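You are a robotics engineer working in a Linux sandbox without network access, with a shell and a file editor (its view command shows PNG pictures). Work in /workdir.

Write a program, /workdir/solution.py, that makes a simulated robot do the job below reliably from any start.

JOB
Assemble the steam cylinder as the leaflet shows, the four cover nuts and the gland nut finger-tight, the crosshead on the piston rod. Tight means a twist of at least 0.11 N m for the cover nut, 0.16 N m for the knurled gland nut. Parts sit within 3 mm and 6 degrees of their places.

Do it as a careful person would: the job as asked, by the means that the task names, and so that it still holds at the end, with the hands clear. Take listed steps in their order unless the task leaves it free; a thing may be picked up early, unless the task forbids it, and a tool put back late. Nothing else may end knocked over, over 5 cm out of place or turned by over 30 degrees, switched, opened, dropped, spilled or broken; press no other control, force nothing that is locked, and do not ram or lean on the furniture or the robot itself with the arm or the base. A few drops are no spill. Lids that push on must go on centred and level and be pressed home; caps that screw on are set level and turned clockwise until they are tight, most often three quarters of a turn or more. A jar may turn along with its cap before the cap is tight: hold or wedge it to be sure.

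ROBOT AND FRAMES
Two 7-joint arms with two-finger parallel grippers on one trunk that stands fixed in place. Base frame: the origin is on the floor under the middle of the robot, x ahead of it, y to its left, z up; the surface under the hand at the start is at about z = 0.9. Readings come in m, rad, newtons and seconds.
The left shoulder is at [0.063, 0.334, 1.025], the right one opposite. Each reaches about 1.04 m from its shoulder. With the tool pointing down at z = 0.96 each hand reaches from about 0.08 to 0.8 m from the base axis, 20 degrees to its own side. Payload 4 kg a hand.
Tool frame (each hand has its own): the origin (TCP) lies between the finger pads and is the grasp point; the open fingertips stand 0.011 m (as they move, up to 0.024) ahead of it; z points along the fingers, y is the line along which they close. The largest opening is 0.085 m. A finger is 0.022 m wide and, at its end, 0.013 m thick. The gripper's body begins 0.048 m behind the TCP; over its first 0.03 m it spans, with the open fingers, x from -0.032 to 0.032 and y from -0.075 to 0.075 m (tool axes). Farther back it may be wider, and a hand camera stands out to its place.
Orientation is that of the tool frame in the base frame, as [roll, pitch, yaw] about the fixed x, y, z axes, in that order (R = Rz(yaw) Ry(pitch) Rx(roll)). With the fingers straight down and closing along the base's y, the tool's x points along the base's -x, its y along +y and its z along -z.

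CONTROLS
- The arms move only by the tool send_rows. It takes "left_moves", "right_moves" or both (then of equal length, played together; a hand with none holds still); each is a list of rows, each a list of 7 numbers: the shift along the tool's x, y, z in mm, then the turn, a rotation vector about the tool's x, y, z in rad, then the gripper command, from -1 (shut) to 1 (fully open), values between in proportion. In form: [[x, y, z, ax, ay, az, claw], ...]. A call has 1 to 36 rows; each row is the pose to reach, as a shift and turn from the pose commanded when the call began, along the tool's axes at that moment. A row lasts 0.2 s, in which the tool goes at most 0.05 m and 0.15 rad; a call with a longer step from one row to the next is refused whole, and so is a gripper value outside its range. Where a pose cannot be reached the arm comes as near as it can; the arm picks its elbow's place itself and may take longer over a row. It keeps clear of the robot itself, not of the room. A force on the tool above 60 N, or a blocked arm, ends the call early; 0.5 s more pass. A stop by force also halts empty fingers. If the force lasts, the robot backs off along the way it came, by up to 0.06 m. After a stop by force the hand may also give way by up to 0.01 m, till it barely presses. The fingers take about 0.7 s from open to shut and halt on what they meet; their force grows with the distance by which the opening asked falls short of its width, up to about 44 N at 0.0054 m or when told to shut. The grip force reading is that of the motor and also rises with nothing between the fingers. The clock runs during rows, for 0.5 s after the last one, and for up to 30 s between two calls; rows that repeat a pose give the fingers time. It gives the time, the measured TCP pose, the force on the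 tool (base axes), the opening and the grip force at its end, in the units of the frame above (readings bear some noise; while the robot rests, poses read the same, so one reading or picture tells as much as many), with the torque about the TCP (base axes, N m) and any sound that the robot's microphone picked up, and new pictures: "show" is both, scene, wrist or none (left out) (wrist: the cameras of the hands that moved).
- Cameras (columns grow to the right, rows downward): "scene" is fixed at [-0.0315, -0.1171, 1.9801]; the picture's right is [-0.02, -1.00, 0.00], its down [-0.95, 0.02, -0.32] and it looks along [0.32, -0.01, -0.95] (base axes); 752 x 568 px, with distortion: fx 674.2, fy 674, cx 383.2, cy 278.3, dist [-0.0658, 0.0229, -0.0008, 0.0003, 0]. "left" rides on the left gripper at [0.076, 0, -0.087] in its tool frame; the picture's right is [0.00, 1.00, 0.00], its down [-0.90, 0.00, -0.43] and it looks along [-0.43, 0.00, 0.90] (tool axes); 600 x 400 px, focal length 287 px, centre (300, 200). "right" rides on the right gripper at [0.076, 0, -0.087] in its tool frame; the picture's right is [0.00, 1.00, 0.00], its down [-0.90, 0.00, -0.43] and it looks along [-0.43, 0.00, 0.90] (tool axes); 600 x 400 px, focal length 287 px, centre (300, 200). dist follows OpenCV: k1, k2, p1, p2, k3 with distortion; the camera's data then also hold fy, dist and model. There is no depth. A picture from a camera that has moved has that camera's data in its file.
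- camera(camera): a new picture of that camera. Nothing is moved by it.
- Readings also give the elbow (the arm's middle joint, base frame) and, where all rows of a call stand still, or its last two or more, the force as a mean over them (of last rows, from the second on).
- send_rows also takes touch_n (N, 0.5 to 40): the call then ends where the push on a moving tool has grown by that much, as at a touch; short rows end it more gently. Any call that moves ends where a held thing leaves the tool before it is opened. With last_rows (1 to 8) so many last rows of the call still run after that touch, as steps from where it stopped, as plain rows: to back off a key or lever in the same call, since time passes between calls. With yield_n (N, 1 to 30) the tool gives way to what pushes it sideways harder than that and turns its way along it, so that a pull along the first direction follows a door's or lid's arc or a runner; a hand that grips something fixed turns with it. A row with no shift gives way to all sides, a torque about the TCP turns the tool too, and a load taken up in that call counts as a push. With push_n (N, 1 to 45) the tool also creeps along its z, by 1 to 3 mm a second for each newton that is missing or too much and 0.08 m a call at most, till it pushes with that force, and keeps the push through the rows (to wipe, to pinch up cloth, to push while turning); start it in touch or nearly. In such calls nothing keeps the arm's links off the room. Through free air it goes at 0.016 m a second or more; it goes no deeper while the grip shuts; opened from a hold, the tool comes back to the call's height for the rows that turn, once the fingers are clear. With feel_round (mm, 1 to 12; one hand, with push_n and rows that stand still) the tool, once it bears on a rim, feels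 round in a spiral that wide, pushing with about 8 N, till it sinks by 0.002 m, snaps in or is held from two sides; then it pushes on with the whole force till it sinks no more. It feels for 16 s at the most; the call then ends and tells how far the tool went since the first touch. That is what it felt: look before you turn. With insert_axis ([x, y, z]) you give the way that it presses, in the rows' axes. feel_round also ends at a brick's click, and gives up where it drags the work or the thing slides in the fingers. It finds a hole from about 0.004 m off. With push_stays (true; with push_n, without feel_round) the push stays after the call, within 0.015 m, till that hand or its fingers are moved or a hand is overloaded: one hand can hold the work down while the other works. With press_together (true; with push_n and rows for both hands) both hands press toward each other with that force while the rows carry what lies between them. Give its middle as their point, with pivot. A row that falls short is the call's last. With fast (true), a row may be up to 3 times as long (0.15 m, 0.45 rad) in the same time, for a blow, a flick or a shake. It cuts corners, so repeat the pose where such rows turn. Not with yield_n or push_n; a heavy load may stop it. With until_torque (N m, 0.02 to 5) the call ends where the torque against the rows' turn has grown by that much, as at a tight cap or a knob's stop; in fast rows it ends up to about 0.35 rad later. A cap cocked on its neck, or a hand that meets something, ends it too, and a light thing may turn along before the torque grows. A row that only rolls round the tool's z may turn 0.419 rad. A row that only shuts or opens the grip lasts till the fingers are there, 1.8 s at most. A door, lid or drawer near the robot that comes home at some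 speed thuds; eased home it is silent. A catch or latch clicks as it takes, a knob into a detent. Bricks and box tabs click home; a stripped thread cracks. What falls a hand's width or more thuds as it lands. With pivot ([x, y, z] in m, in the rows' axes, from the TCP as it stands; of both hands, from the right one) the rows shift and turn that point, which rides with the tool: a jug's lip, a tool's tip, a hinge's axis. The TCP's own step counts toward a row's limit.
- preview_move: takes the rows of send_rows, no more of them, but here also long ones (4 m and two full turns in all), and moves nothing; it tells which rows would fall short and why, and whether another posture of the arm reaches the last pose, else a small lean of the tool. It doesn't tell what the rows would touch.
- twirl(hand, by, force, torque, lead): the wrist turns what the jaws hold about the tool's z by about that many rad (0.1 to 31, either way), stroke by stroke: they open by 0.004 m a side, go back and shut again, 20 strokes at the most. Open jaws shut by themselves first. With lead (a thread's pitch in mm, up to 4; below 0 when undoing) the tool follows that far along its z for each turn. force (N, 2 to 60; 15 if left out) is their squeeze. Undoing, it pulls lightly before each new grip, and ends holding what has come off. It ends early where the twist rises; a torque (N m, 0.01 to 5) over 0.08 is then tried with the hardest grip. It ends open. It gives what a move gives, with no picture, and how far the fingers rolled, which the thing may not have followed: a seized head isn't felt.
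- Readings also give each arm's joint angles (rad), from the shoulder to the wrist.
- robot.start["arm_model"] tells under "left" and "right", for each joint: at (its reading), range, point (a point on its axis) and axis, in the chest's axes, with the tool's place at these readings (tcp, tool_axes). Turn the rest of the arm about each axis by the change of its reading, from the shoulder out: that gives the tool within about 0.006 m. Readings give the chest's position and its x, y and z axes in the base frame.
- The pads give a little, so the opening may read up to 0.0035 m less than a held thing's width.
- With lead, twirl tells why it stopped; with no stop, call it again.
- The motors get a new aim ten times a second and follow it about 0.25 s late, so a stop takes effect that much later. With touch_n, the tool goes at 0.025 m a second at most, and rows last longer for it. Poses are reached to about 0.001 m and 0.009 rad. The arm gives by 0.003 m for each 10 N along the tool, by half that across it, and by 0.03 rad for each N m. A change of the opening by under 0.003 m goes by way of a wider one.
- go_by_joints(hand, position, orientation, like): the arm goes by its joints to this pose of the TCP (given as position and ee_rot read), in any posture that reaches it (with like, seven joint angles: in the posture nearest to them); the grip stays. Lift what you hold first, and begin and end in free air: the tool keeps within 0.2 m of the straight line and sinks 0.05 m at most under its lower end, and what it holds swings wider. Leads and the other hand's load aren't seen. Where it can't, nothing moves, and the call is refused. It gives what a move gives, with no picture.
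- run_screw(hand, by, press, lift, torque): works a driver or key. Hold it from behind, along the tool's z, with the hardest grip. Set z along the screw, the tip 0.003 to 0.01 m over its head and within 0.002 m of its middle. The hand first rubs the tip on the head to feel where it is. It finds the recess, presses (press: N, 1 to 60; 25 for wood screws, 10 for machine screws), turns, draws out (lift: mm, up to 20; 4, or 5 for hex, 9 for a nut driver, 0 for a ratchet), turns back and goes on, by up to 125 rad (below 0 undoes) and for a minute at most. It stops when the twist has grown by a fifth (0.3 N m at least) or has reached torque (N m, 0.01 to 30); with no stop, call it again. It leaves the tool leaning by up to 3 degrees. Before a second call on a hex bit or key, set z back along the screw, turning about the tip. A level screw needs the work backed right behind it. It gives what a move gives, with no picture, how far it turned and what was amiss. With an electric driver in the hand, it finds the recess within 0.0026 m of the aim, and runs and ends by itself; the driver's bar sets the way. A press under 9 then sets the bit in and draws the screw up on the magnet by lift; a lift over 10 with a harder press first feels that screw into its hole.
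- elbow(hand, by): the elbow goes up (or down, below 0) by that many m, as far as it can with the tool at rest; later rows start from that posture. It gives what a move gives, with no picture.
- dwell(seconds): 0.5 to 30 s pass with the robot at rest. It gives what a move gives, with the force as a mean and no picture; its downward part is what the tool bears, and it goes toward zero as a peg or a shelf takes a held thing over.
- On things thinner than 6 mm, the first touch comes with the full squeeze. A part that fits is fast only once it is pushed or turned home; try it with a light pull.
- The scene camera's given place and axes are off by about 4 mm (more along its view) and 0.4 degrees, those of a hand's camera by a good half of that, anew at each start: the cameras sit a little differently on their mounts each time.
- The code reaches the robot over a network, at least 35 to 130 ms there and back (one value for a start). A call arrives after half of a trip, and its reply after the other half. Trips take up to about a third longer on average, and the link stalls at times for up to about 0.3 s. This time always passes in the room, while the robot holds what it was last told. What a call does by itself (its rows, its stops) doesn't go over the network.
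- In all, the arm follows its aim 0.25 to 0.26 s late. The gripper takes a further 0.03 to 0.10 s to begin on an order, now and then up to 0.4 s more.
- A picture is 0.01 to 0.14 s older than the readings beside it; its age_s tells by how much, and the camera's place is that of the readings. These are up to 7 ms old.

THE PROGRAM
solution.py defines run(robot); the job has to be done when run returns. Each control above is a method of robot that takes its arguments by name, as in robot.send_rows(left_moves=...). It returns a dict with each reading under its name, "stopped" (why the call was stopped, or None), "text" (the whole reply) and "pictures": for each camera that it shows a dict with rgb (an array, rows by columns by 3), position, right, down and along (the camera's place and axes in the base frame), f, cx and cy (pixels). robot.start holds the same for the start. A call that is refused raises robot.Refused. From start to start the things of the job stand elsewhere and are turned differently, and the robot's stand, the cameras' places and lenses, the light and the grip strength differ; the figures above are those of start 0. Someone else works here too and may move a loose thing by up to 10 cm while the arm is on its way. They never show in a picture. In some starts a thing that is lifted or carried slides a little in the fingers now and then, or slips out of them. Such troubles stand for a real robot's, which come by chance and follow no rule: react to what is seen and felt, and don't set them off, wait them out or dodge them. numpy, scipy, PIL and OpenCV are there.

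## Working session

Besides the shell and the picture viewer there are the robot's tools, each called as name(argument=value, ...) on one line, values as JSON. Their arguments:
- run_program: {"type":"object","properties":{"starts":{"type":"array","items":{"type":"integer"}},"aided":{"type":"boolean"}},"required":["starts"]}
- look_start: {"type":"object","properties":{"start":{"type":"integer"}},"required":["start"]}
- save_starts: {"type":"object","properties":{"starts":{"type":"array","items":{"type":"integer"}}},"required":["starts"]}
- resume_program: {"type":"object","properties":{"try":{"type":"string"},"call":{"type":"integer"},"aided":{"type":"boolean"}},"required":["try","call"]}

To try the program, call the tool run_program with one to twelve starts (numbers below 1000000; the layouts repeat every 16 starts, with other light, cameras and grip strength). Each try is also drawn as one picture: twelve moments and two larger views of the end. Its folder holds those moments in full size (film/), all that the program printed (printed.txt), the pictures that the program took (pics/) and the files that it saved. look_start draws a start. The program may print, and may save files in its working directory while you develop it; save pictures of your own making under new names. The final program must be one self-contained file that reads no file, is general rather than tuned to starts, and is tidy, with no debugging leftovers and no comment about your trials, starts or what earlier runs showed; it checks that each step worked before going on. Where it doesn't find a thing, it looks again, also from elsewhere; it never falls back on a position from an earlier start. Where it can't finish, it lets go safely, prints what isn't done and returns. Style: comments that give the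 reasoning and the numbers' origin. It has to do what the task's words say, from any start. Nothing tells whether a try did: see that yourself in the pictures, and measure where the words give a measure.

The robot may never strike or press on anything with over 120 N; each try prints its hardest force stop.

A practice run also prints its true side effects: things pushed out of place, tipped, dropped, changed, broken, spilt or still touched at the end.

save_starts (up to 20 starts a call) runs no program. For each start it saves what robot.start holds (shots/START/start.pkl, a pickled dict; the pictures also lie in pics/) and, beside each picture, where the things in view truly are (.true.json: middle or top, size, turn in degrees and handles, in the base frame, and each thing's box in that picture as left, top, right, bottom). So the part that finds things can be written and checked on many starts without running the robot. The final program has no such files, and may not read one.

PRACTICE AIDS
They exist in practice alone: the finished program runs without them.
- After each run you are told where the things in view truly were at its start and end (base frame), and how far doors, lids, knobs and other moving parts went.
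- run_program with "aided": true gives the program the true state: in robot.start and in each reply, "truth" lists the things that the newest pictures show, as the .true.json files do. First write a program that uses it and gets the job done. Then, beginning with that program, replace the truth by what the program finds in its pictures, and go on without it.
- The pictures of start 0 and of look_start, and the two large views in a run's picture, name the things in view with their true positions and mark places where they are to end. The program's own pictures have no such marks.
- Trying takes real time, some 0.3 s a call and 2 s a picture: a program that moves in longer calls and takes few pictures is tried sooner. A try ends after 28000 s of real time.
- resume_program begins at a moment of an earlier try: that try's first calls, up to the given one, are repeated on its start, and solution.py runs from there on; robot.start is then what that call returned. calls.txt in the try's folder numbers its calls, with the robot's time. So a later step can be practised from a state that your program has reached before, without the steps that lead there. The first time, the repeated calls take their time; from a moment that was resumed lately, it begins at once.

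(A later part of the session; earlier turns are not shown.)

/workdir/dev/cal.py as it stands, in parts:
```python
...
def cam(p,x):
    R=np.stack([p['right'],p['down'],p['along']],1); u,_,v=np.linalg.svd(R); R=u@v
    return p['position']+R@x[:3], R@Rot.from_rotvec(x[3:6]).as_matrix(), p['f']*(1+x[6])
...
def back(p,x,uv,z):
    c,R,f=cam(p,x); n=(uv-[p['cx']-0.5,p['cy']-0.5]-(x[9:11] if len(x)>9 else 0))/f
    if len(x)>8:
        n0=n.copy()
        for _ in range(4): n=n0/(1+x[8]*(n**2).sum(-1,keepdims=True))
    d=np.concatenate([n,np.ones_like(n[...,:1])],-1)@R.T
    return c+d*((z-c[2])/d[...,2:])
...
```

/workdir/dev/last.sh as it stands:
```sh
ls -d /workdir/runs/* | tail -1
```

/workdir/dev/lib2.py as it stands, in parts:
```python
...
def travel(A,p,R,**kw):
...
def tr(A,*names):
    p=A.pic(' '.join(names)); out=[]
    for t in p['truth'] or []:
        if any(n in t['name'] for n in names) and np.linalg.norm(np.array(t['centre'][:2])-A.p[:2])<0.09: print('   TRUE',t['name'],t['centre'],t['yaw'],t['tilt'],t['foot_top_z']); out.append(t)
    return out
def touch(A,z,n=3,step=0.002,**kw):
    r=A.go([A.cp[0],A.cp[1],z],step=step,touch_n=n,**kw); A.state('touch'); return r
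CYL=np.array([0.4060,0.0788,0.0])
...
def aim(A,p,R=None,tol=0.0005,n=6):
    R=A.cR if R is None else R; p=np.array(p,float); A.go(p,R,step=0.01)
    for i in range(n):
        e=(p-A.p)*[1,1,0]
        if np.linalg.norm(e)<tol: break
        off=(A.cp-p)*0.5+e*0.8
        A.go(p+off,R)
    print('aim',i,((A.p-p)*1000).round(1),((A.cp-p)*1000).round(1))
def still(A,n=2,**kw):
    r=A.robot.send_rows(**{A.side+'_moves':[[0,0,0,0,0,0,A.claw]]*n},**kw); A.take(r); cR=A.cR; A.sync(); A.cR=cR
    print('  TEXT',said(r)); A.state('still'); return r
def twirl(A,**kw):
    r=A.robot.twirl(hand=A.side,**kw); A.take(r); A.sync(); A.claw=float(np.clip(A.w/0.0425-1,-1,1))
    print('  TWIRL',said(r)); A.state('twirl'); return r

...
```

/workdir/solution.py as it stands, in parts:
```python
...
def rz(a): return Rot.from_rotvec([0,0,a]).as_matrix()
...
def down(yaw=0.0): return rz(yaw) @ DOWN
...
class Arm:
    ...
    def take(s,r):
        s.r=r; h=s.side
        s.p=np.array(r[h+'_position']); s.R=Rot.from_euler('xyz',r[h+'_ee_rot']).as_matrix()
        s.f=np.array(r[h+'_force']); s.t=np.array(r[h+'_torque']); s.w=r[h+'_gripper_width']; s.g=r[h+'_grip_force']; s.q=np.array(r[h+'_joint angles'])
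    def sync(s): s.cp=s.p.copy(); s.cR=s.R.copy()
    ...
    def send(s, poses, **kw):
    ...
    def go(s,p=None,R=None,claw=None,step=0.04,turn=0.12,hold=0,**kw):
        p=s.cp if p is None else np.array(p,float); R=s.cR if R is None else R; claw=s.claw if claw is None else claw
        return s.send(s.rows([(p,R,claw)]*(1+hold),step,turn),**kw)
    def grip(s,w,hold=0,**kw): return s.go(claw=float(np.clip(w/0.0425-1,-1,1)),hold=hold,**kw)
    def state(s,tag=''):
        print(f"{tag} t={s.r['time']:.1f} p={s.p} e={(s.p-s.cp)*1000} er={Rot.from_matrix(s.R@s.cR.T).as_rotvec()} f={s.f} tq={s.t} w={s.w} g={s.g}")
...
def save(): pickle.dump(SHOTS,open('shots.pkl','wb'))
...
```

```bash
cd /workdir && cat >> dev/lib2.py <<'EOF'
T0=time.time()
def wall(A,tag): print('== ',tag,'sim',A.r['time'],'wall',round(time.time()-T0))
def claw(w): return float(np.clip(w/0.0425-1,-1,1))
def pick(A,P,R,wopen,name,high=1.15):
    A.claw=claw(wopen); travel(A,[*P[:2],high],R); A.go(P+Z*0.015); aim(A,P,tol=0.0008,n=3); A.grip(0,hold=1); A.state('picked'); tr(A,name); A.go([*P[:2],high],R)
def strokes(A,S,z,yaw0,span,n,lead,wshut,wopen,name,tq=0.12):
    for k in range(n):
        A.go([*S[:2],z],down(yaw0),claw=claw(wopen)); A.grip(wshut)
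        m=int(np.ceil(span/0.41)); dz=lead*span/2/np.pi
        r=A.send([(np.array([*S[:2],z-dz*i/m]),down(yaw0-span*i/m),A.claw) for i in range(1,m+1)],until_torque=tq); A.state('stroke')
        if r['stopped']: tr(A,name); return z,True
        z-=dz; A.grip(wopen)
        if k in (0,n-1): tr(A,name)
        A.send([(np.array([*S[:2],z]),down(yaw0-span*i/m),A.claw) for i in range(m-1,-1,-1)])
    return z,False
EOF
cat > dev/e8.py <<'EOF'
def run(robot):
    L,R=Arm(robot,'left'),Arm(robot,'right')
    R.go([0.25,-0.50,1.22])
    G=np.array([0.308,0.2623,0]); yaw=np.radians(-2.7); Rg=down(np.pi+yaw); u=rz(yaw)@[0,1,0]
    pick(L,G+u*0.0457+Z*0.931,Rg,0.042,'gasket',1.09)
    u=np.array([0,1,0.]); travel(L,CYL+u*0.0457+Z*1.09,down(np.pi)); 
    aim(L,CYL+u*0.0457+Z*1.046); touch(L,1.03,3); 
    if L.p[2]>1.036: still(L,push_n=6,feel_round=3)
    L.grip(0.042,hold=1); tr(L,'gasket'); L.go(L.cp+Z*0.1); wall(L,'gasket')
    Rg=down(np.pi/2)
    pick(L,np.array([0.5203,-0.0112,1.04]),Rg,0.04,'piston',1.18); travel(L,CYL+Z*1.18,Rg)
    L.go(CYL+Z*1.145,hold=1); touch(L,1.10,5,step=0.005)
    if L.p[2]>1.12: still(L,push_n=8,feel_round=4)
    touch(L,1.04,8,step=0.005); L.grip(0.04,hold=1); tr(L,'piston'); L.go([*L.cp[:2],1.16]);  wall(L,'piston')
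    pick(L,np.array([0.5089,0.2620,0.945]),down(np.radians(84.2-45)+np.pi/2),0.06,'back',1.135)
    travel(L,CYL+Z*1.135,down(np.pi/2))
    L.go(CYL+Z*1.12,hold=1); touch(L,1.03,4,step=0.005)
    for i in range(2):
        if L.p[2]>1.05: still(L,push_n=8,feel_round=4); touch(L,1.03,6)
    L.grip(0.06,hold=1); L.go([*L.cp[:2],1.14]); tr(L,'back'); wall(L,'cover')
    pick(L,np.array([0.28,0.038,0.9255]),down(np.radians(85)),0.03,'cover nut',1.11)
    S=CYL+[-0.0354,0.0354,0]; y0=-0.62+2*np.pi-0.45; travel(L,S+Z*1.11,down(y0))
    aim(L,S+Z*1.056); touch(L,1.035,3); tr(L,'cover nut')
    if L.p[2]>1.051: still(L,push_n=5,feel_round=3); tr(L,'cover nut')
    wall(L,'nut on')
    z=L.p[2]
    L.send([(S+Z*(z-0.001*i/13),down(y0-5.236*i/13),-1) for i in range(1,14)],until_torque=0.12); L.state('first'); L.grip(0.027); tr(L,'cover nut')
    L.send([(S+Z*(z-0.001),down(y0-5.236*i/13),L.claw) for i in range(12,-1,-1)])
    z,stop=strokes(L,S,1.049,y0,5.236,9,0.0012,0.014,0.027,'cover nut'); wall(L,'strokes')
    twirl(L,by=3,force=15,torque=0.2,lead=1.5); tr(L,'cover nut'); wall(L,'twirl')
    L.go(L.cp+Z*0.1); tr(L,'cover nut')
    for P,name,Rg in ((np.array([0.303,-0.118,0.908+0.0255]),'bush',down(np.pi/2)),(np.array([0.529,0.056,0.9255]),'ring',down(np.pi/2))):
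        pick(L,P,Rg,0.034,name,1.13); travel(L,CYL+Z*1.13,down(np.pi/2)); aim(L,CYL+Z*1.097); tr(L,name)
        touch(L,1.069,4); tr(L,name); L.grip(0.034,hold=2); tr(L,name); L.go(CYL+Z*1.13); tr(L,name); wall(L,name)
    # leaning ring: try from straight above
    name='ring'
    pick(L,np.array([0.423,-0.001,0.931]),down(np.pi/2),0.034,name,1.13); tr(L,name); travel(L,CYL+Z*1.13,down(np.pi/2)); aim(L,CYL+Z*1.097); tr(L,name)
    touch(L,1.069,4); tr(L,name); L.grip(0.034,hold=2); tr(L,name); L.go(CYL+Z*1.13); tr(L,name); wall(L,name)
    travel(L,[0.35,0.42,1.15],down(np.pi/2))
    name='gland'; A=R
    pick(A,np.array([0.335,-0.395,0.9235]),down(-np.pi/2),0.06,name,1.13); travel(A,[0.33,0.05,1.13],down(-np.pi/2)); travel(A,CYL+Z*1.13,down(0.3)); aim(A,CYL+Z*1.095); tr(A,name)
    touch(A,1.05,6); tr(A,name)
    twirl(A,by=31,force=15,torque=0.25,lead=1.5); tr(A,name); wall(A,name)
    A.go(CYL+Z*1.13); tr(A,name); travel(A,[0.33,0.05,1.13],down(-np.pi/2))
    name='crosshead'
    pick(A,np.array([0.36,-0.299,0.96]),down(np.radians(-66)),0.05,name,1.15); travel(A,[0.33,0.05,1.15],down(-np.pi/2)); travel(A,CYL+Z*1.15,down(-np.pi/2)); aim(A,CYL+Z*1.131); tr(A,name)
    touch(A,1.09,5); tr(A,name); touch(A,1.09,20); tr(A,name)
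    A.go(A.cp+Z*0.003,hold=2); A.state('pull'); tr(A,name); touch(A,1.09,20)
    A.grip(0.05,hold=1); A.go(A.cp+Z*0.05); tr(A,name,'back','ring','bush','gland','piston'); wall(A,name)
    save()
EOF
cat dev/lib[012].py dev/e8.py > solution.py
```

```text
(no output)
```

run_program(starts=[0], aided=true)

```text
start 0: the program crashed; ended at 39 s after 21 calls; force stops 0; side effects: none; picture: runs/009_start0/film.png
truly, at the start (base frame, m): piston with rod middle [0.52, -0.01, 0.972], turned 79.0 degrees; copper gasket middle [0.308, 0.263, 0.915], turned -93.0 degrees; back cover middle [0.509, 0.263, 0.922], turned 39.0 degrees; neck bush middle [0.303, -0.117, 0.912], turned 125.0 degrees; packing ring middle [0.529, 0.057, 0.904], turned 37.0 degrees; packing ring middle [0.423, 0.0, 0.911], turned 14.0 degrees; crosshead middle [0.36, -0.299, 0.927], turned -66.0 degrees; cover nut middle [0.28, 0.039, 0.904], turned 175.0 degrees; cover nut middle [0.287, -0.216, 0.912], turned -142.0 degrees; cover nut middle [0.276, -0.452, 0.904], turned 173.0 degrees; cover nut middle [0.269, 0.114, 0.904], turned 29.0 degrees; knurled gland nut middle [0.335, -0.395, 0.908], turned 69.0 degrees; cylinder leaflet middle [0.502, -0.28, 1.033], turned -90.0 degrees; ink pad middle [0.686, -0.09, 0.908], turned -90.0 degrees; job card middle [0.686, 0.08, 0.9], turned -84.0 degrees; steel parts dish middle [0.726, 0.25, 0.921], turned -90.0 degrees
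truly, at the end (base frame, m): piston with rod middle [0.52, -0.01, 0.972], turned 79.0 degrees; copper gasket middle [0.405, 0.08, 1.001], turned -90.0 degrees; back cover middle [0.509, 0.263, 0.922], turned 39.0 degrees; neck bush middle [0.303, -0.117, 0.912], turned 125.0 degrees; packing ring middle [0.529, 0.057, 0.904], turned 37.0 degrees; packing ring middle [0.423, 0.0, 0.911], turned 14.0 degrees; crosshead middle [0.36, -0.299, 0.927], turned -66.0 degrees; cover nut middle [0.28, 0.039, 0.904], turned 175.0 degrees; cover nut middle [0.287, -0.216, 0.912], turned -142.0 degrees; cover nut middle [0.276, -0.452, 0.904], turned 173.0 degrees; cover nut middle [0.269, 0.114, 0.904], turned 29.0 degrees; knurled gland nut middle [0.335, -0.395, 0.908], turned 69.0 degrees; job card middle [0.686, 0.08, 0.9], turned -84.0 degrees; chip brush middle [0.386, -0.66, 0.908], turned 5.0 degrees; left fitting bench drawer middle [0.418, 0.331, 0.777], slid to 0.0 (shut 0.0, open 0.445); steel parts dish middle [0.726, 0.25, 0.921], turned -90.0 degrees
truly, parts that move: vice jaw slides from 0 (shut) to 80 (open) mm: 0 at the start, 0 to 0 on the way, 0 at the end; vice screw bar turns from 0 (shut) to 200 (open) degrees: 0 at the start, 0 to 0 on the way, 0 at the end; left fitting bench drawer slides from 0 (shut) to 445 (open) mm: 0 at the start, 0 to 0 on the way, 0 at the end
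travel elbow off 0.022 dq7 -0.07 t 8.9
aim 1 [-0.6 -0.4 -0.2] [ 0.2 -0.8  0. ]
picked t=13.7 p=[0.3096 0.3074 0.9309] e=[-0.755   0.2113 -0.1   ] er=[ 0.0035 -0.0022 -0.0039] f=[-0.1  1.  -0.1] tq=[ 0.11  0.02 -0.02] w=0.0318 g=44.0
   TRUE copper gasket [0.308, 0.262, 0.915] -93.0 0 [0.914, 0.916]
travel elbow off 0.009 dq7 0.03 t 17.3
aim 5 [-0.1 -0.4 -0.5] [0.3 0.1 0. ]
STOP stopped in row 4 (left hand): the force on the tool changed by as much
touch t=25.4 p=[0.4059 0.1248 1.0425] e=[0. 0. 0.] er=[0. 0. 0.] f=[-0.6  1.4 -1.5] tq=[ 0.08 -0.03 -0.04] w=0.0318 g=43.8
  TEXT left joints allow a turn about the tool's z of: [4.712, -2.618] | the left tool went since the first touch: [-0.0019, 0.0013, -0.0013] | stopped in row 2 (left hand): it sank and bears again, or is held from two sides; the commanded pose is now the measured one
still t=36.1 p=[0.4046 0.1261 1.0219] e=[0. 0. 0.] er=[ 0.001 -0.009  0.005] f=[ 1.4  0.1 -2.2] tq=[ 0.07  0.01 -0.02] w=0.0318 g=43.8
   TRUE copper gasket [0.405, 0.08, 1.001] -90.0 0 [1.0, 1.002]
==  gasket sim 38.8 wall 48
Traceback (most recent call last):
  File "solution.py", line 160, in run
    pick(L,np.array([0.5203,-0.0112,1.04]),Rg,0.04,'piston',1.18); travel(L,CYL+Z*1.18,Rg)
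    ~~~~^^^^^^^^^^^^^^^^^^^^^^^^^^^^^^^^^^^^^^^^^^^^^^^^^^^^^^^^^
  File "solution.py", line 139, in pick
    A.claw=claw(wopen); travel(A,[*P[:2],high],R); A.go(P+Z*0.015); aim(A,P,tol=0.0008,n=3); A.grip(0,hold=1); A.state('picked'); tr(A,name); A.go([*P[:2],high],R)
                        ~~~~~~^^^^^^^^^^^^^^^^^^^
  File "solution.py", line 99, in travel
    if q0 is None or q1 is None or abs(q0[6]-A.q[6])>1.5: return jump(A,p,R)
                                                                 ~~~~^^^^^^^
  File "solution.py", line 79, in jump
    assert q is not None,('noik',p)
           ^^^^^^^^^^^^^
AssertionError: ('noik', array([ 0.5203, -0.0112,  1.18  ]))
```

```bash
cd /workdir; R=$(sh dev/last.sh); head -c -3000 $R/printed.txt | grep -v '^travel' | sed 's/ e=\[[^]]*\] er=\[[^]]*\]//' | cut -c1-200
```

```text
(no output)
```

```bash
cd /workdir && python3 - <<'EOF'
s=open('dev/e8.py').read()
s=s.replace("np.array([0.5203,-0.0112,1.04]),Rg,0.04,'piston',1.18); travel(L,CYL+Z*1.18,Rg)","np.array([0.5203,-0.0112,1.015]),Rg,0.04,'piston',1.148); travel(L,CYL+Z*1.15,Rg)")
s=s.replace("L.go(CYL+Z*1.145,hold=1); touch(L,1.10,5,step=0.005)","L.go(CYL+Z*1.12,hold=1); touch(L,1.08,5,step=0.005)").replace("if L.p[2]>1.12: still","if L.p[2]>1.10: still").replace("touch(L,1.04,8,step=0.005)","touch(L,1.02,8,step=0.005)")
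s=s.replace("    R.go([0.25,-0.50,1.22])\n","    if abs(L.p[0]-0.4594)>0.002:\n        for i in range(6): robot.dwell(seconds=10); print(time.time())\n        return\n    print(time.time()); R.go([0.25,-0.50,1.22])\n")
open('dev/e8.py','w').write(s)
EOF
cat dev/lib[012].py dev/e8.py > solution.py
```

```text
(no output)
```

run_program(starts=[0,1], aided=true)

```text
start 0: the program crashed; ended at 94 s after 59 calls; force stops 0; side effects: cy nut is still touched; picture: runs/010_start0/film.png
truly, at the start (base frame, m): piston with rod middle [0.52, -0.01, 0.972], turned 79.0 degrees; copper gasket middle [0.308, 0.263, 0.915], turned -93.0 degrees; back cover middle [0.509, 0.263, 0.922], turned 39.0 degrees; neck bush middle [0.303, -0.117, 0.912], turned 125.0 degrees; packing ring middle [0.529, 0.057, 0.904], turned 37.0 degrees; packing ring middle [0.423, 0.0, 0.911], turned 14.0 degrees; crosshead middle [0.36, -0.299, 0.927], turned -66.0 degrees; cover nut middle [0.28, 0.039, 0.904], turned 175.0 degrees; cover nut middle [0.287, -0.216, 0.912], turned -142.0 degrees; cover nut middle [0.276, -0.452, 0.904], turned 173.0 degrees; cover nut middle [0.269, 0.114, 0.904], turned 29.0 degrees; knurled gland nut middle [0.335, -0.395, 0.908], turned 69.0 degrees; cylinder leaflet middle [0.502, -0.28, 1.033], turned -90.0 degrees; ink pad middle [0.686, -0.09, 0.908], turned -90.0 degrees; job card middle [0.686, 0.08, 0.9], turned -84.0 degrees; steel parts dish middle [0.726, 0.25, 0.921], turned -90.0 degrees
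truly, at the end (base frame, m): piston with rod middle [0.406, 0.08, 0.995], turned 79.0 degrees; copper gasket middle [0.405, 0.08, 1.001], turned -90.0 degrees; back cover middle [0.406, 0.079, 1.02], turned 0.0 degrees; neck bush middle [0.303, -0.117, 0.912], turned 125.0 degrees; packing ring middle [0.529, 0.057, 0.904], turned 37.0 degrees; packing ring middle [0.423, 0.0, 0.911], turned 14.0 degrees; crosshead middle [0.36, -0.299, 0.927], turned -66.0 degrees; cover nut middle [0.371, 0.115, 1.026], turned 29.0 degrees; cover nut middle [0.287, -0.216, 0.912], turned -142.0 degrees; cover nut middle [0.276, -0.452, 0.904], turned 173.0 degrees; cover nut middle [0.269, 0.114, 0.904], turned 29.0 degrees; knurled gland nut middle [0.335, -0.395, 0.908], turned 69.0 degrees; left fitting bench drawer middle [0.418, 0.331, 0.777], slid to 0.0 (shut 0.0, open 0.445); job card middle [0.686, 0.08, 0.9], turned -84.0 degrees; chip brush middle [0.386, -0.66, 0.908], turned 5.0 degrees; ink pad middle [0.689, -0.091, 0.908], turned -90.0 degrees
truly, parts that move: vice jaw slides from 0 (shut) to 80 (open) mm: 0 at the start, 0 to 0 on the way, 0 at the end; vice screw bar turns from 0 (shut) to 200 (open) degrees: 0 at the start, 0 to 0 on the way, 0 at the end; left fitting bench drawer slides from 0 (shut) to 445 (open) mm: 0 at the start, 0 to 0 on the way, 0 at the end; second fitting bench drawer slides from 0 (shut) to 445 (open) mm: 0 at the start, 0 to 0 on the way, 0 at the end
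14] f=[ 2.6  1.  -0.4] tq=[-0.08  0.04  0.02] w=0.034 g=43.7
   TRUE back cover [0.509, 0.263, 0.923] 39.0 0 [0.9, 0.945]
travel elbow off 0.017 dq7 -0.05 t 56.3
STOP stopped in row 17 (left hand): the force on the tool changed by as muc
touch t=61.4 p=[0.4061 0.0792 1.0441] e=[0. 0. 0.] er=[0. 0. 0.] f=[-2.1  0.4 -8.7] tq=[ 0.11 -0.02 -0.05] w=0.034 g=43.8
   TRUE back cover [0.406, 0.079, 1.02] 0.0 0 [0.998, 1.043]
==  cover sim 64.1 wall 90
travel elbow off 0.015 dq7 -0.05 t 65.8
aim 2 [-0.2 -0.1  0.2] [-1.3  1.1  0. ]
picked t=71.8 p=[0.2799 0.0379 0.9257] e=[ 1.22 -1.18  0.2 ] er=[-0.0025 -0.0054  0.0031] f=[0.3 0.1 0.1] tq=[ 0.01  0.   -0.04] w=0.0167 g=44.0
   TRUE cover nut [0.28, 0.039, 0.904] 175.0 0 [0.9, 0.908]
   TRUE cover nut [0.269, 0.114, 0.904] 29.0 0 [0.9, 0.908]
travel elbow off 0.005 dq7 0.01 t 82.3
aim 1 [-0.1 -0.1  1.3] [0.2 0.7 0. ]
STOP stopped in row 4 (left hand): the force on the tool changed by as much
touch t=86.5 p=[0.3709 0.115  1.0524] e=[0. 0. 0.] er=[0. 0. 0.] f=[-0.1  0.3  0.6] tq=[0.02 0.02 0.01] w=0.0167 g=43.9
   TRUE cover nut [0.372, 0.114, 1.031] 29.0 1 [1.027, 1.035]
  TEXT left joints allow a turn about the tool's z of: [5.934, -0.349] | the left tool went since the first touch: [-0.0007, 0.0015, -0.0049] | stopped in row 2 (left hand): it sank and bears again, or is held from two sides; the commanded pose is now the measured one
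still t=93.5 p=[0.37   0.1164 1.0476] e=[0. 0. 0.] er=[-0.0013  0.0086 -0.    ] f=[0.2 0.  0.2] tq=[0.03 0.02 0.  ] w=0.0167 g=43.2
   TRUE cover nut [0.371, 0.115, 1.026] 29.0 0 [1.022, 1.03]
==  nut on sim 93.5 wall 132
Traceback (most recent call last):
  File "solution.py", line 179, in run
    L.send([(S+Z*(z-0.001*i/13),down(y0-5.236*i/13),-1) for i in range(1,14)],until_torque=0.12); L.state('first'); L.grip(0.027); tr(L,'cover nut')
    ~~~~~~^^^^^^^^^^^^^^^^^^^^^^^^^^^^^^^^^^^^^^^^^^^^^^^^^^^^^^^^^^^^^^^^^^^^^^^^^^^^^^^^^^^^^^
  File "solution.py", line 35, in send
    r=s.robot.send_rows(**{s.side+'_moves':rows},**k)
Refused: row 1 steps farther than a row can; nothing moved

start 1: the program ran to its end; ended at 64 s after 6 calls; force stops 0; side effects: none; picture: runs/010_start1/film.png
truly, at the start (base frame, m): piston with rod middle [0.539, 0.337, 0.972], turned -7.0 degrees; copper gasket middle [0.261, 0.41, 0.915], turned -90.0 degrees; back cover middle [0.472, 0.562, 0.922], turned -148.0 degrees; neck bush middle [0.372, 0.127, 0.904], turned 166.0 degrees; packing ring middle [0.491, 0.152, 0.904], turned -44.0 degrees; packing ring middle [0.481, 0.203, 0.904], turned 169.0 degrees; crosshead middle [0.222, -0.3, 0.927], turned 2.0 degrees; cover nut middle [0.326, -0.01, 0.904], turned 100.0 degrees; cover nut middle [0.307, 0.045, 0.912], turned -120.0 degrees; cover nut middle [0.242, 0.235, 0.904], turned -115.0 degrees; cover nut middle [0.268, -0.081, 0.912], turned 121.0 degrees; knurled gland nut middle [0.221, -0.201, 0.908], turned 147.0 degrees; cylinder leaflet middle [0.452, -0.13, 1.033], turned -90.0 degrees; rubber stamp middle [0.636, -0.07, 0.939], turned -90.0 degrees; ink pad middle [0.636, 0.06, 0.908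], turned -90.0 degrees; pipe wrench middle [0.803, -0.07, 1.241], turned -161.0 degrees
truly, at the end (base frame, m): piston with rod middle [0.539, 0.337, 0.972], turned -7.0 degrees; copper gasket middle [0.261, 0.41, 0.915], turned -90.0 degrees; back cover middle [0.472, 0.562, 0.922], turned -148.0 degrees; neck bush middle [0.372, 0.127, 0.904], turned 166.0 degrees; packing ring middle [0.491, 0.152, 0.904], turned -44.0 degrees; packing ring middle [0.481, 0.203, 0.904], turned 169.0 degrees; crosshead middle [0.222, -0.3, 0.927], turned 2.0 degrees; cover nut middle [0.326, -0.01, 0.904], turned 100.0 degrees; cover nut middle [0.307, 0.045, 0.912], turned -120.0 degrees; cover nut middle [0.242, 0.235, 0.904], turned -115.0 degrees; cover nut middle [0.268, -0.081, 0.912], turned 121.0 degrees; knurled gland nut middle [0.221, -0.201, 0.908], turned 147.0 degrees; cylinder leaflet middle [0.452, -0.13, 1.033], turned -90.0 degrees; rubber stamp middle [0.636, -0.07, 0.939], turned -90.0 degrees; ink pad middle [0.636, 0.06, 0.908], turned -90.0 degrees; pipe wrench middle [0.803, -0.07, 1.241], turned -161.0 degrees
1797851127.6380792
1797851134.889705
1797851142.8046846
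1797851151.5122006
1797851159.259049
1797851168.051223
```

```bash
cd /workdir; R=$(ls -d runs/*start0 | tail -1); cat $R/printed.txt | grep -v '^travel' | sed 's/ e=\[[^]]*\] er=\[[^]]*\]//' | cut -c1-200 | head -150
```

```text
1797851122.81308
aim 1 [-0.7 -0.2 -0.5] [ 0.2 -0.9  0. ]
picked t=13.1 p=[0.3095 0.3076 0.9306] f=[-0.3 -0.7 -0.8] tq=[ 0.04 -0.02 -0.04] w=0.032 g=43.2
   TRUE copper gasket [0.308, 0.262, 0.915] -93.0 0 [0.914, 0.916]
aim 2 [ 0.3  0.4 -1. ] [-0.6  0.7  0. ]
touch t=22.2 p=[0.4051 0.125  1.03  ] f=[ 0.5  0.2 -2.1] tq=[ 0.06 -0.02  0.01] w=0.032 g=43.6
   TRUE copper gasket [0.405, 0.08, 1.001] -90.0 0 [1.0, 1.002]
==  gasket sim 24.9 wall 32
aim 0 [ 0.2 -0.3  0.6] [0. 0. 0.]
picked t=32.5 p=[ 0.5203 -0.0114  1.0155] f=[-2.5  1.8  1.9] tq=[-0.31 -0.23 -0.02] w=0.0138 g=44.1
   TRUE piston with rod [0.52, -0.01, 0.973] 79.0 0 [0.9, 1.045]
touch t=39.6 p=[0.4057 0.0793 1.0802] f=[ 0.6 -0.9 -5.7] tq=[-0.01 -0.05  0.  ] w=0.0138 g=43.7
STOP stopped in row 11 (left hand): the force on the tool changed by as muc
touch t=42.5 p=[0.4059 0.0789 1.0373] f=[ 1.1 -0.3 -5.3] tq=[ 0.03 -0.06 -0.01] w=0.0138 g=43.9
   TRUE piston with rod [0.406, 0.08, 0.995] 79.0 0 [0.922, 1.067]
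==  piston sim 45.3 wall 60
aim 1 [-0.3  0.7  1. ] [0.1 1.1 0. ]
picked t=52.3 p=[0.5089 0.2627 0.9461] f=[ 2.6  1.  -0.4] tq=[-0.08  0.04  0.02] w=0.034 g=43.7
   TRUE back cover [0.509, 0.263, 0.923] 39.0 0 [0.9, 0.945]
STOP stopped in row 17 (left hand): the force on the tool changed by as muc
touch t=61.4 p=[0.4061 0.0792 1.0441] f=[-2.1  0.4 -8.7] tq=[ 0.11 -0.02 -0.05] w=0.034 g=43.8
   TRUE back cover [0.406, 0.079, 1.02] 0.0 0 [0.998, 1.043]
==  cover sim 64.1 wall 90
aim 2 [-0.2 -0.1  0.2] [-1.3  1.1  0. ]
picked t=71.8 p=[0.2799 0.0379 0.9257] f=[0.3 0.1 0.1] tq=[ 0.01  0.   -0.04] w=0.0167 g=44.0
   TRUE cover nut [0.28, 0.039, 0.904] 175.0 0 [0.9, 0.908]
   TRUE cover nut [0.269, 0.114, 0.904] 29.0 0 [0.9, 0.908]
aim 1 [-0.1 -0.1  1.3] [0.2 0.7 0. ]
STOP stopped in row 4 (left hand): the force on the tool changed by as much
touch t=86.5 p=[0.3709 0.115  1.0524] f=[-0.1  0.3  0.6] tq=[0.02 0.02 0.01] w=0.0167 g=43.9
   TRUE cover nut [0.372, 0.114, 1.031] 29.0 1 [1.027, 1.035]
  TEXT left joints allow a turn about the tool's z of: [5.934, -0.349] | the left tool went since the first touch: [-0.0007, 0.0015, -0.0049] | stopped in row 2 (left hand): it sank and bears again, o
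still t=93.5 p=[0.37   0.1164 1.0476] f=[0.2 0.  0.2] tq=[0.03 0.02 0.  ] w=0.0167 g=43.2
   TRUE cover nut [0.371, 0.115, 1.026] 29.0 0 [1.022, 1.03]
==  nut on sim 93.5 wall 132
Traceback (most recent call last):
  File "solution.py", line 179, in run
    L.send([(S+Z*(z-0.001*i/13),down(y0-5.236*i/13),-1) for i in range(1,14)],until_torque=0.12); L.state('first'); L.grip(0.027); tr(L,'cover nut')
    ~~~~~~^^^^^^^^^^^^^^^^^^^^^^^^^^^^^^^^^^^^^^^^^^^^^^^^^^^^^^^^^^^^^^^^^^^^^^^^^^^^^^^^^^^^^^
  File "solution.py", line 35, in send
    r=s.robot.send_rows(**{s.side+'_moves':rows},**k)
Refused: row 1 steps farther than a row can; nothing moved
```

```bash
cd /workdir && python3 - <<'EOF'
s=open('dev/lib2.py').read()
i=s.index('def strokes')
s=s[:i]+'''def roll(A,ang,dz=0.0,**kw):
    m=int(np.ceil(abs(ang)/0.41))
    r=A.robot.send_rows(**{A.side+'_moves':[[0,0,dz*1000*i/m,0,0,ang*i/m,A.claw] for i in range(1,m+1)]},**kw); A.take(r)
    A.cp=A.cp+A.cR[:,2]*dz; A.cR=A.cR@rz(ang)
    if r['stopped']: print('STOP',r['stopped']); A.sync()
    return r
def strokes(A,S,z,yaw0,span,n,lead,wshut,wopen,name,tq=0.12):
    A.go([*S[:2],z],down(yaw0),claw=claw(wopen)); 
    for k in range(n):
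        A.grip(wshut); dz=lead*span/2/np.pi
        r=roll(A,span,dz,until_torque=tq); A.state('stroke')
        if r['stopped']: tr(A,name); return z,True
        z-=dz; A.grip(wopen)
        if k in (0,3,n-1): tr(A,name)
        roll(A,-span)
    return z,False
'''
open('dev/lib2.py','w').write(s)
s=open('dev/e8.py').read()
a=s.index("    z=L.p[2]\n"); b=s.index("    z,stop=strokes")
s=s[:a]+"    L.go(S+Z*L.p[2],down(y0)); roll(L,5.236,0.001,until_torque=0.12); L.state('first'); L.grip(0.027); tr(L,'cover nut'); roll(L,-5.236)\n"+s[b:]
s=s.replace("strokes(L,S,1.049,y0,5.236,9,0.0012","strokes(L,S,1.048,y0,5.236,10,0.001")
s=s.replace("    Rg=down(np.pi/2)\n    pick(L,np.array([0.5203","    Rg=down(np.pi*1.5)\n    pick(L,np.array([0.5203")
open('dev/e8.py','w').write(s)
EOF
cat dev/lib[012].py dev/e8.py > solution.py
```

```text
(no output)
```

run_program(starts=[0], aided=true)

```text
start 0: the program ran to its end; ended at 345 s after 177 calls; force stops 0; side effects: none; picture: runs/011_start0/film.png
truly, at the start (base frame, m): piston with rod middle [0.52, -0.01, 0.972], turned 79.0 degrees; copper gasket middle [0.308, 0.263, 0.915], turned -93.0 degrees; back cover middle [0.509, 0.263, 0.922], turned 39.0 degrees; neck bush middle [0.303, -0.117, 0.912], turned 125.0 degrees; packing ring middle [0.529, 0.057, 0.904], turned 37.0 degrees; packing ring middle [0.423, 0.0, 0.911], turned 14.0 degrees; crosshead middle [0.36, -0.299, 0.927], turned -66.0 degrees; cover nut middle [0.28, 0.039, 0.904], turned 175.0 degrees; cover nut middle [0.287, -0.216, 0.912], turned -142.0 degrees; cover nut middle [0.276, -0.452, 0.904], turned 173.0 degrees; cover nut middle [0.269, 0.114, 0.904], turned 29.0 degrees; knurled gland nut middle [0.335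, -0.395, 0.908], turned 69.0 degrees; cylinder leaflet middle [0.502, -0.28, 1.033], turned -90.0 degrees; ink pad middle [0.686, -0.09, 0.908], turned -90.0 degrees; job card middle [0.686, 0.08, 0.9], turned -84.0 degrees; steel parts dish middle [0.726, 0.25, 0.921], turned -90.0 degrees
truly, at the end (base frame, m): piston with rod middle [0.406, 0.08, 0.994], turned 82.0 degrees; copper gasket middle [0.407, 0.08, 1.001], turned -89.0 degrees; back cover middle [0.407, 0.079, 1.02], turned 0.0 degrees; packing ring middle [0.406, 0.079, 1.03], turned 35.0 degrees; packing ring middle [0.418, -0.014, 0.904], turned 18.0 degrees; crosshead middle [0.406, 0.079, 1.078], turned -90.0 degrees; cover nut middle [0.371, 0.115, 1.024], turned -35.0 degrees; cover nut middle [0.287, -0.216, 0.912], turned -142.0 degrees; cover nut middle [0.276, -0.452, 0.904], turned 173.0 degrees; cover nut middle [0.269, 0.114, 0.904], turned 29.0 degrees; knurled gland nut middle [0.407, 0.079, 1.042], turned -134.0 degrees; vice jaw middle [0.211, 0.52, 0.97], slid to 0.0 (shut 0.0, open 0.08); vice screw bar middle [0.136, 0.52, 0.946], turned to 0.0 degrees (shut 0.0, open 200.0); job card middle [0.686, 0.08, 0.9], turned -84.0 degrees; left fitting bench drawer middle [0.418, 0.331, 0.777], slid to 0.0 (shut 0.0, open 0.445); ink pad middle [0.686, -0.09, 0.908], turned -90.0 degrees
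truly, parts that move: vice jaw slides from 0 (shut) to 80 (open) mm: 0 at the start, 0 to 0 on the way, 0 at the end; vice screw bar turns from 0 (shut) to 200 (open) degrees: 0 at the start, 0 to 0 on the way, 0 at the end; left fitting bench drawer slides from 0 (shut) to 445 (open) mm: 0 at the start, 0 to 0 on the way, 0 at the end; second fitting bench drawer slides from 0 (shut) to 445 (open) mm: 0 at the start, 0 to 0 on the way, 0 at the end
6, 0.079, 1.078] 176.0 0 [1.071, 1.086]
STOP stopped in row 20 (right hand): the force on the tool changed by as mu
touch t=240.1 p=[0.4061 0.0788 1.0629] e=[0. 0. 0.] er=[0. 0. 0.] f=[0.1 0.7 0.3] tq=[0.   0.06 0.04] w=0.0447 g=43.4
   TRUE knurled gland nut [0.406, 0.079, 1.047] 176.0 0 [1.039, 1.054]
  TWIRL fingers rolled: 17.977 | strokes: 6
twirl t=306.7 p=[0.4068 0.0794 1.0591] e=[0. 0. 0.] er=[0. 0. 0.] f=[-0.9  0.4 -0.4] tq=[ 0.02 -0.01 -0.01] w=0.0673 g=0.2
   TRUE knurled gland nut [0.407, 0.079, 1.042] -134.0 0 [1.035, 1.05]
==  gland sim 306.7 wall 565
   TRUE knurled gland nut [0.407, 0.079, 1.042] -134.0 0 [1.035, 1.05]
travel elbow off 0.038 dq7 -0.12 t 316.7
travel elbow off 0.001 dq7 -0.0 t 319.6
aim 1 [ 0.6 -0.5  0.9] [0.5 0.6 0. ]
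picked t=324.6 p=[ 0.3605 -0.2992  0.9605] e=[ 0.02 -0.76  0.5 ] er=[-0.0021 -0.0003 -0.0017] f=[-0.5  0.  -0.4] tq=[ 0.   -0.06  0.03] w=0.0219 g=44.1
   TRUE crosshead [0.36, -0.299, 0.927] -66.0 0 [0.9, 0.954]
travel elbow off 0.04 dq7 -0.12 t 329.2
travel elbow off 0.035 dq7 -0.11 t 330.8
aim 0 [ 0.3  0.2 -0.4] [0. 0. 0.]
   TRUE crosshead [0.406, 0.079, 1.097] -90.0 0 [1.07, 1.124]
STOP stopped in row 13 (right hand): the force on the tool changed by as mu
touch t=335.3 p=[0.4067 0.0786 1.1114] e=[0. 0. 0.] er=[0. 0. 0.] f=[-0.5 -1.2 -2.4] tq=[0.01 0.02 0.02] w=0.0219 g=43.4
   TRUE crosshead [0.407, 0.079, 1.078] -90.0 0 [1.051, 1.105]
STOP stopped in row 8 (right hand): the force on the tool changed by as muc
touch t=337.7 p=[0.4063 0.0785 1.1114] e=[0. 0. 0.] er=[0. 0. 0.] f=[-0.4  0.2 -2.1] tq=[-0.02 -0.02  0.  ] w=0.0219 g=43.5
   TRUE crosshead [0.406, 0.079, 1.078] -90.0 0 [1.051, 1.105]
pull t=339.1 p=[0.4066 0.0783 1.1145] e=[ 0.3 -0.2  0.1] er=[ 0.    -0.    -0.002] f=[-0.1 -0.1 -2.7] tq=[-0.02 -0.01 -0.01] w=0.0219 g=43.3
   TRUE crosshead [0.407, 0.079, 1.081] -90.0 0 [1.054, 1.108]
STOP stopped in row 10 (right hand): the force on the tool changed by as mu
touch t=342.0 p=[0.4064 0.0785 1.1114] e=[0. 0. 0.] er=[0. 0. 0.] f=[-0.2  0.1 -1.6] tq=[ 0.01 -0.03 -0.01] w=0.0219 g=43.8
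   TRUE piston with rod [0.406, 0.08, 0.994] 82.0 0 [0.922, 1.067]
   TRUE back cover [0.407, 0.079, 1.02] 0.0 0 [0.998, 1.043]
   TRUE neck bush [0.406, 0.079, 1.021] 128.0 0 [1.017, 1.026]
   TRUE packing ring [0.406, 0.079, 1.03] 35.0 0 [1.026, 1.034]
   TRUE crosshead [0.406, 0.079, 1.078] -90.0 0 [1.051, 1.105]
   TRUE knurled gland nut [0.407, 0.079, 1.042] -134.0 0 [1.035, 1.05]
==  crosshead sim 344.5 wall 619
```

```bash
cd /workdir; R=$(ls -d runs/*start0 | tail -1); sed -n '/nut on/,$p' $R/printed.txt | head -c -2900 | grep -v '^travel' | sed 's/ er=\[[^]]*\]//' | cut -c1-200 | head -150
```

```text
==  nut on sim 126.5 wall 229
STOP stopped in row 4 (left hand): the torque grew by the amount asked; the commanded pose is now the measured one
first t=129.5 p=[0.3717 0.116  1.0478] e=[0. 0. 0.] f=[-0.4  1.3  0. ] tq=[-0.12 -0.23 -0.03] w=0.0169 g=44.0
   TRUE cover nut [0.371, 0.115, 1.026] -43.0 0 [1.022, 1.03]
STOP stopped in row 8 (left hand): the torque grew by the amount asked; the commanded pose is now the measured one
stroke t=140.9 p=[0.3711 0.1154 1.0454] e=[0. 0. 0.] f=[-0.2 -0.4  0.3] tq=[-0.05 -0.19 -0.11] w=0.0168 g=19.8
   TRUE cover nut [0.371, 0.115, 1.025] 136.0 0 [1.021, 1.029]
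==  strokes sim 140.9 wall 258
  TWIRL fingers rolled: 3.002 | strokes: 2
twirl t=150.1 p=[0.3705 0.1163 1.0445] e=[0. 0. 0.] f=[-1.7  1.8 -1.4] tq=[-0.04  0.    0.08] w=0.0256 g=0.1
   TRUE cover nut [0.371, 0.115, 1.024] -35.0 0 [1.02, 1.028]
==  twirl sim 150.1 wall 281
   TRUE cover nut [0.371, 0.115, 1.024] -35.0 0 [1.02, 1.028]
aim 2 [-0.2  0.7  1. ] [2.4 1.4 0. ]
picked t=159.7 p=[ 0.3039 -0.1172  0.9334] e=[-1.46 -0.56 -0.1 ] f=[ 0.7 -0.3 -0.4] tq=[0.01 0.01 0.01] w=0.0241 g=43.3
   TRUE neck bush [0.304, -0.117, 0.913] 125.0 0 [0.908, 0.917]
aim 1 [-0.3  0.1  0.5] [0.6 0.9 0. ]
   TRUE neck bush [0.406, 0.079, 1.077] 125.0 0 [1.072, 1.081]
touch t=169.4 p=[0.4066 0.0792 1.0693] e=[ 0.04 -0.48  0.3 ] f=[0.1 0.1 0.3] tq=[-0.02  0.01  0.02] w=0.0241 g=43.9
   TRUE neck bush [0.407, 0.079, 1.049] 125.0 0 [1.044, 1.053]
   TRUE neck bush [0.407, 0.079, 1.021] 128.0 0 [1.017, 1.026]
   TRUE neck bush [0.407, 0.079, 1.021] 128.0 0 [1.017, 1.026]
==  bush sim 172.4 wall 317
aim 1 [ 0.3 -0.1  0.5] [0.6 1.1 0. ]
picked t=179.2 p=[0.5293 0.0559 0.9259] e=[-0.26 -1.22  0.4 ] f=[-0.8  0.3 -1.2] tq=[-0.03  0.01  0.  ] w=0.0235 g=43.7
   TRUE packing ring [0.529, 0.057, 0.904] 37.0 0 [0.9, 0.908]
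aim 1 [ 0.4  0.3 -0.2] [0.9 0.6 0. ]
   TRUE packing ring [0.406, 0.081, 1.075] 37.0 0 [1.071, 1.079]
   TRUE packing ring [0.423, 0.0, 0.911] 14.0 45 [0.897, 0.924]
touch t=188.7 p=[0.4065 0.0786 1.0684] e=[-0.38 -0.76 -0.6 ] f=[ 0.1 -0.5 -0.7] tq=[0.   0.   0.03] w=0.0235 g=43.5
   TRUE packing ring [0.406, 0.08, 1.047] 37.0 0 [1.043, 1.051]
   TRUE packing ring [0.423, 0.0, 0.911] 14.0 45 [0.897, 0.924]
   TRUE packing ring [0.406, 0.079, 1.03] 35.0 0 [1.026, 1.034]
   TRUE packing ring [0.423, 0.0, 0.911] 14.0 45 [0.897, 0.924]
   TRUE packing ring [0.406, 0.079, 1.03] 35.0 0 [1.026, 1.034]
   TRUE packing ring [0.423, 0.0, 0.911] 14.0 45 [0.897, 0.924]
==  ring sim 191.5 wall 348
aim 2 [ 1.2 -0.4 11.9] [-1.8  0.8  0. ]
picked t=199.7 p=[ 0.4235 -0.0015  0.9428] e=[ 2.32 -1.26 11.8 ] f=[ 1.1 -0.1 18.7] tq=[ 0.75 -0.2   0.  ] w=0.0001 g=35.1
   TRUE packing ring [0.406, 0.08, 1.03] 35.0 0 [1.026, 1.034]
   TRUE packing ring [0.418, -0.014, 0.904] 18.0 0 [0.9, 0.908]
   TRUE packing ring [0.406, 0.08, 1.03] 35.0 0 [1.026, 1.034]
   TRUE packing ring [0.418, -0.014, 0.904] 18.0 0 [0.9, 0.908]
aim 1 [ 0.2 -0.1  0.2] [-0.2  1.2  0. ]
   TRUE packing ring [0.406, 0.08, 1.03] 35.0 0 [1.026, 1.034]
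STOP stopped in row 6 (left hand): the force on the tool changed by as much
touch t=207.3 p=[0.4064 0.0788 1.0908] e=[0. 0. 0.] f=[ 0.7 -0.3  0.8] tq=[0.03 0.01 0.05] w=0.0001 g=35.4
   TRUE packing ring [0.406, 0.08, 1.03] 35.0 0 [1.026, 1.034]
   TRUE packing ring [0.406, 0.08, 1.03] 35.0 0 [1.026, 1.034]
   TRUE packing ring [0.406, 0.08, 1.03] 35.0 0 [1.026, 1.034]
==  ring sim 210.1 wall 393
jump dq 0.076 dt 216.0 e [-0.1 -0.3 -0.1]
aim 
```

```bash
cd /workdir && cat > /tmp/m1.py <<'EOF'
import sys; sys.path.insert(0,'/workdir/dev')
from meas import *
S=pickle.load(open('runs/003_start0/shots.pkl','rb')); x=np.load('runs/003_start0/x.npy')
S2=pickle.load(open('runs/002_start0/shots.pkl','rb')); S5=pickle.load(open('runs/005_start0/shots.pkl','rb'))
C=np.array([0.406,0.0788,0.9014]); x0=np.zeros(8)
def tri(*obs):
    A=np.zeros((3,3));b=np.zeros(3)
    for p,uv in obs:
        c=cam(p,x)[0]; d=back(p,x,np.array([uv],float),0.9)[0]-c; d/=np.linalg.norm(d); M=np.eye(3)-np.outer(d,d); A+=M;b+=M@c
    return ((np.linalg.solve(A,b)-C)*1000).round(1)
def at(p,uv,z): return ((back(p,x,np.array([uv],float),C[2]+z)[0]-C)*1000).round(1)
f=lambda u,v,ox=0,oy=0:((u-ox)/1.25-.1,(v-oy)/1.25-.1)
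print('plate',at(S2[10],f(224,107),0.01),at(S2[10],f(443,107),0.01),at(S[15],f(303,96),0.01),at(S[15],f(495,148),0.01))
print('port top',tri((S2[10],f(247,130)),(S2[12],f(240,624,0,412))),tri((S2[10],f(389,130)),(S2[12],f(385,624,0,412))),'bottom',tri((S2[10],f(259,110)),(S2[12],f(260,539,0,412))))
print('clamp stud',tri((S2[10],f(252,149)),(S2[12],f(238,579,0,412))),'clamp end',at(S2[12],f(208,543,0,412),0.028),at(S2[12],f(222,531,0,412),0.028))
print('board',at(S2[11],f(926,60,750),0.008),at(S2[11],f(926,202,750),0.008),'right',at(S2[17],f(834,118,750),0.008),at(S2[17],f(1469,121,750),0.008))
print('pegs',[at(S2[17],f(u,v,750),0.012) for u,v in [(932,194),(1078,195),(1222,196),(1367,196),(1084,316),(1208,316),(1332,317)]])
print('peg h',tri((S2[10],f(102,111)),(S2[11],f(884,165,750))))
g=lambda u,v,ox,oy:((u-ox)/.85,(v-oy)/.85)
print('block',[at(S5[3],g(u,v,0,340),0.014) for u,v in [(85,531),(97,531),(108,575),(176,531),(188,531),(188,575)]])
print('leaflet',tri((S2[10],f(147,211)),(S2[11],f(897,257,750))),at(S[18],f(965,575,750,412),0),at(S[18],f(1144,680,750,412),0))
a=[cv2.resize(S2[i]['rgb'][y:y+130,xx:xx+130,::-1],None,fx=3,fy=3,interpolation=cv2.INTER_CUBIC) for i,xx,y in ((18,320,170),(19,300,160))]
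a+=[cv2.resize(S2[9]['rgb'][0:130,430:600,::-1],None,fx=3,fy=3,interpolation=cv2.INTER_CUBIC)]
cv2.imwrite('v/a.png',np.hstack(a))
EOF
python3 /tmp/m1.py
```

```text
plate [-74.2 -72.9  10. ] [-73.7  74.1  10. ] [-72.9  75.4  10. ] [74.  75.5 10. ]
port top [-68.3 -34.8  84.6] [-68.   35.   84.2] bottom [-72.8 -40.6  23.9]
clamp stud [-50.5 -52.2  31.7] clamp end [-73.4 -64.1  28. ] [-81.1 -53.6  28. ]
board [-154.1 -124.7    8. ] [ -43.7 -125.2    8. ] right [-155.3 -350.5    8. ] [-153.6 -129.9    8. ]
pegs [array([-129.2, -320.6,   12. ]), array([-128.6, -266.9,   12. ]), array([-128.1, -213.8,   12. ]), array([-127.9, -160.4,   12. ]), array([ -74.5, -267.5,   12. ]), array([ -74.4, -213.8,   12. ]), array([ -73.7, -160. ,   12. ])]
peg h [ -72.  -155.8   10.3]
block [array([-60.8, 229. ,  14. ]), array([-60.8, 216. ,  14. ]), array([-121.8,  219.6,   14. ]), array([-60.8, 129.8,  14. ]), array([-60.8, 116.6,  14. ]), array([-121.9,  123.7,   14. ])]
leaflet [  -1.  -145.5   10.2] [   0.5 -153.4    0. ] [ 193.8 -156.     0. ]
```

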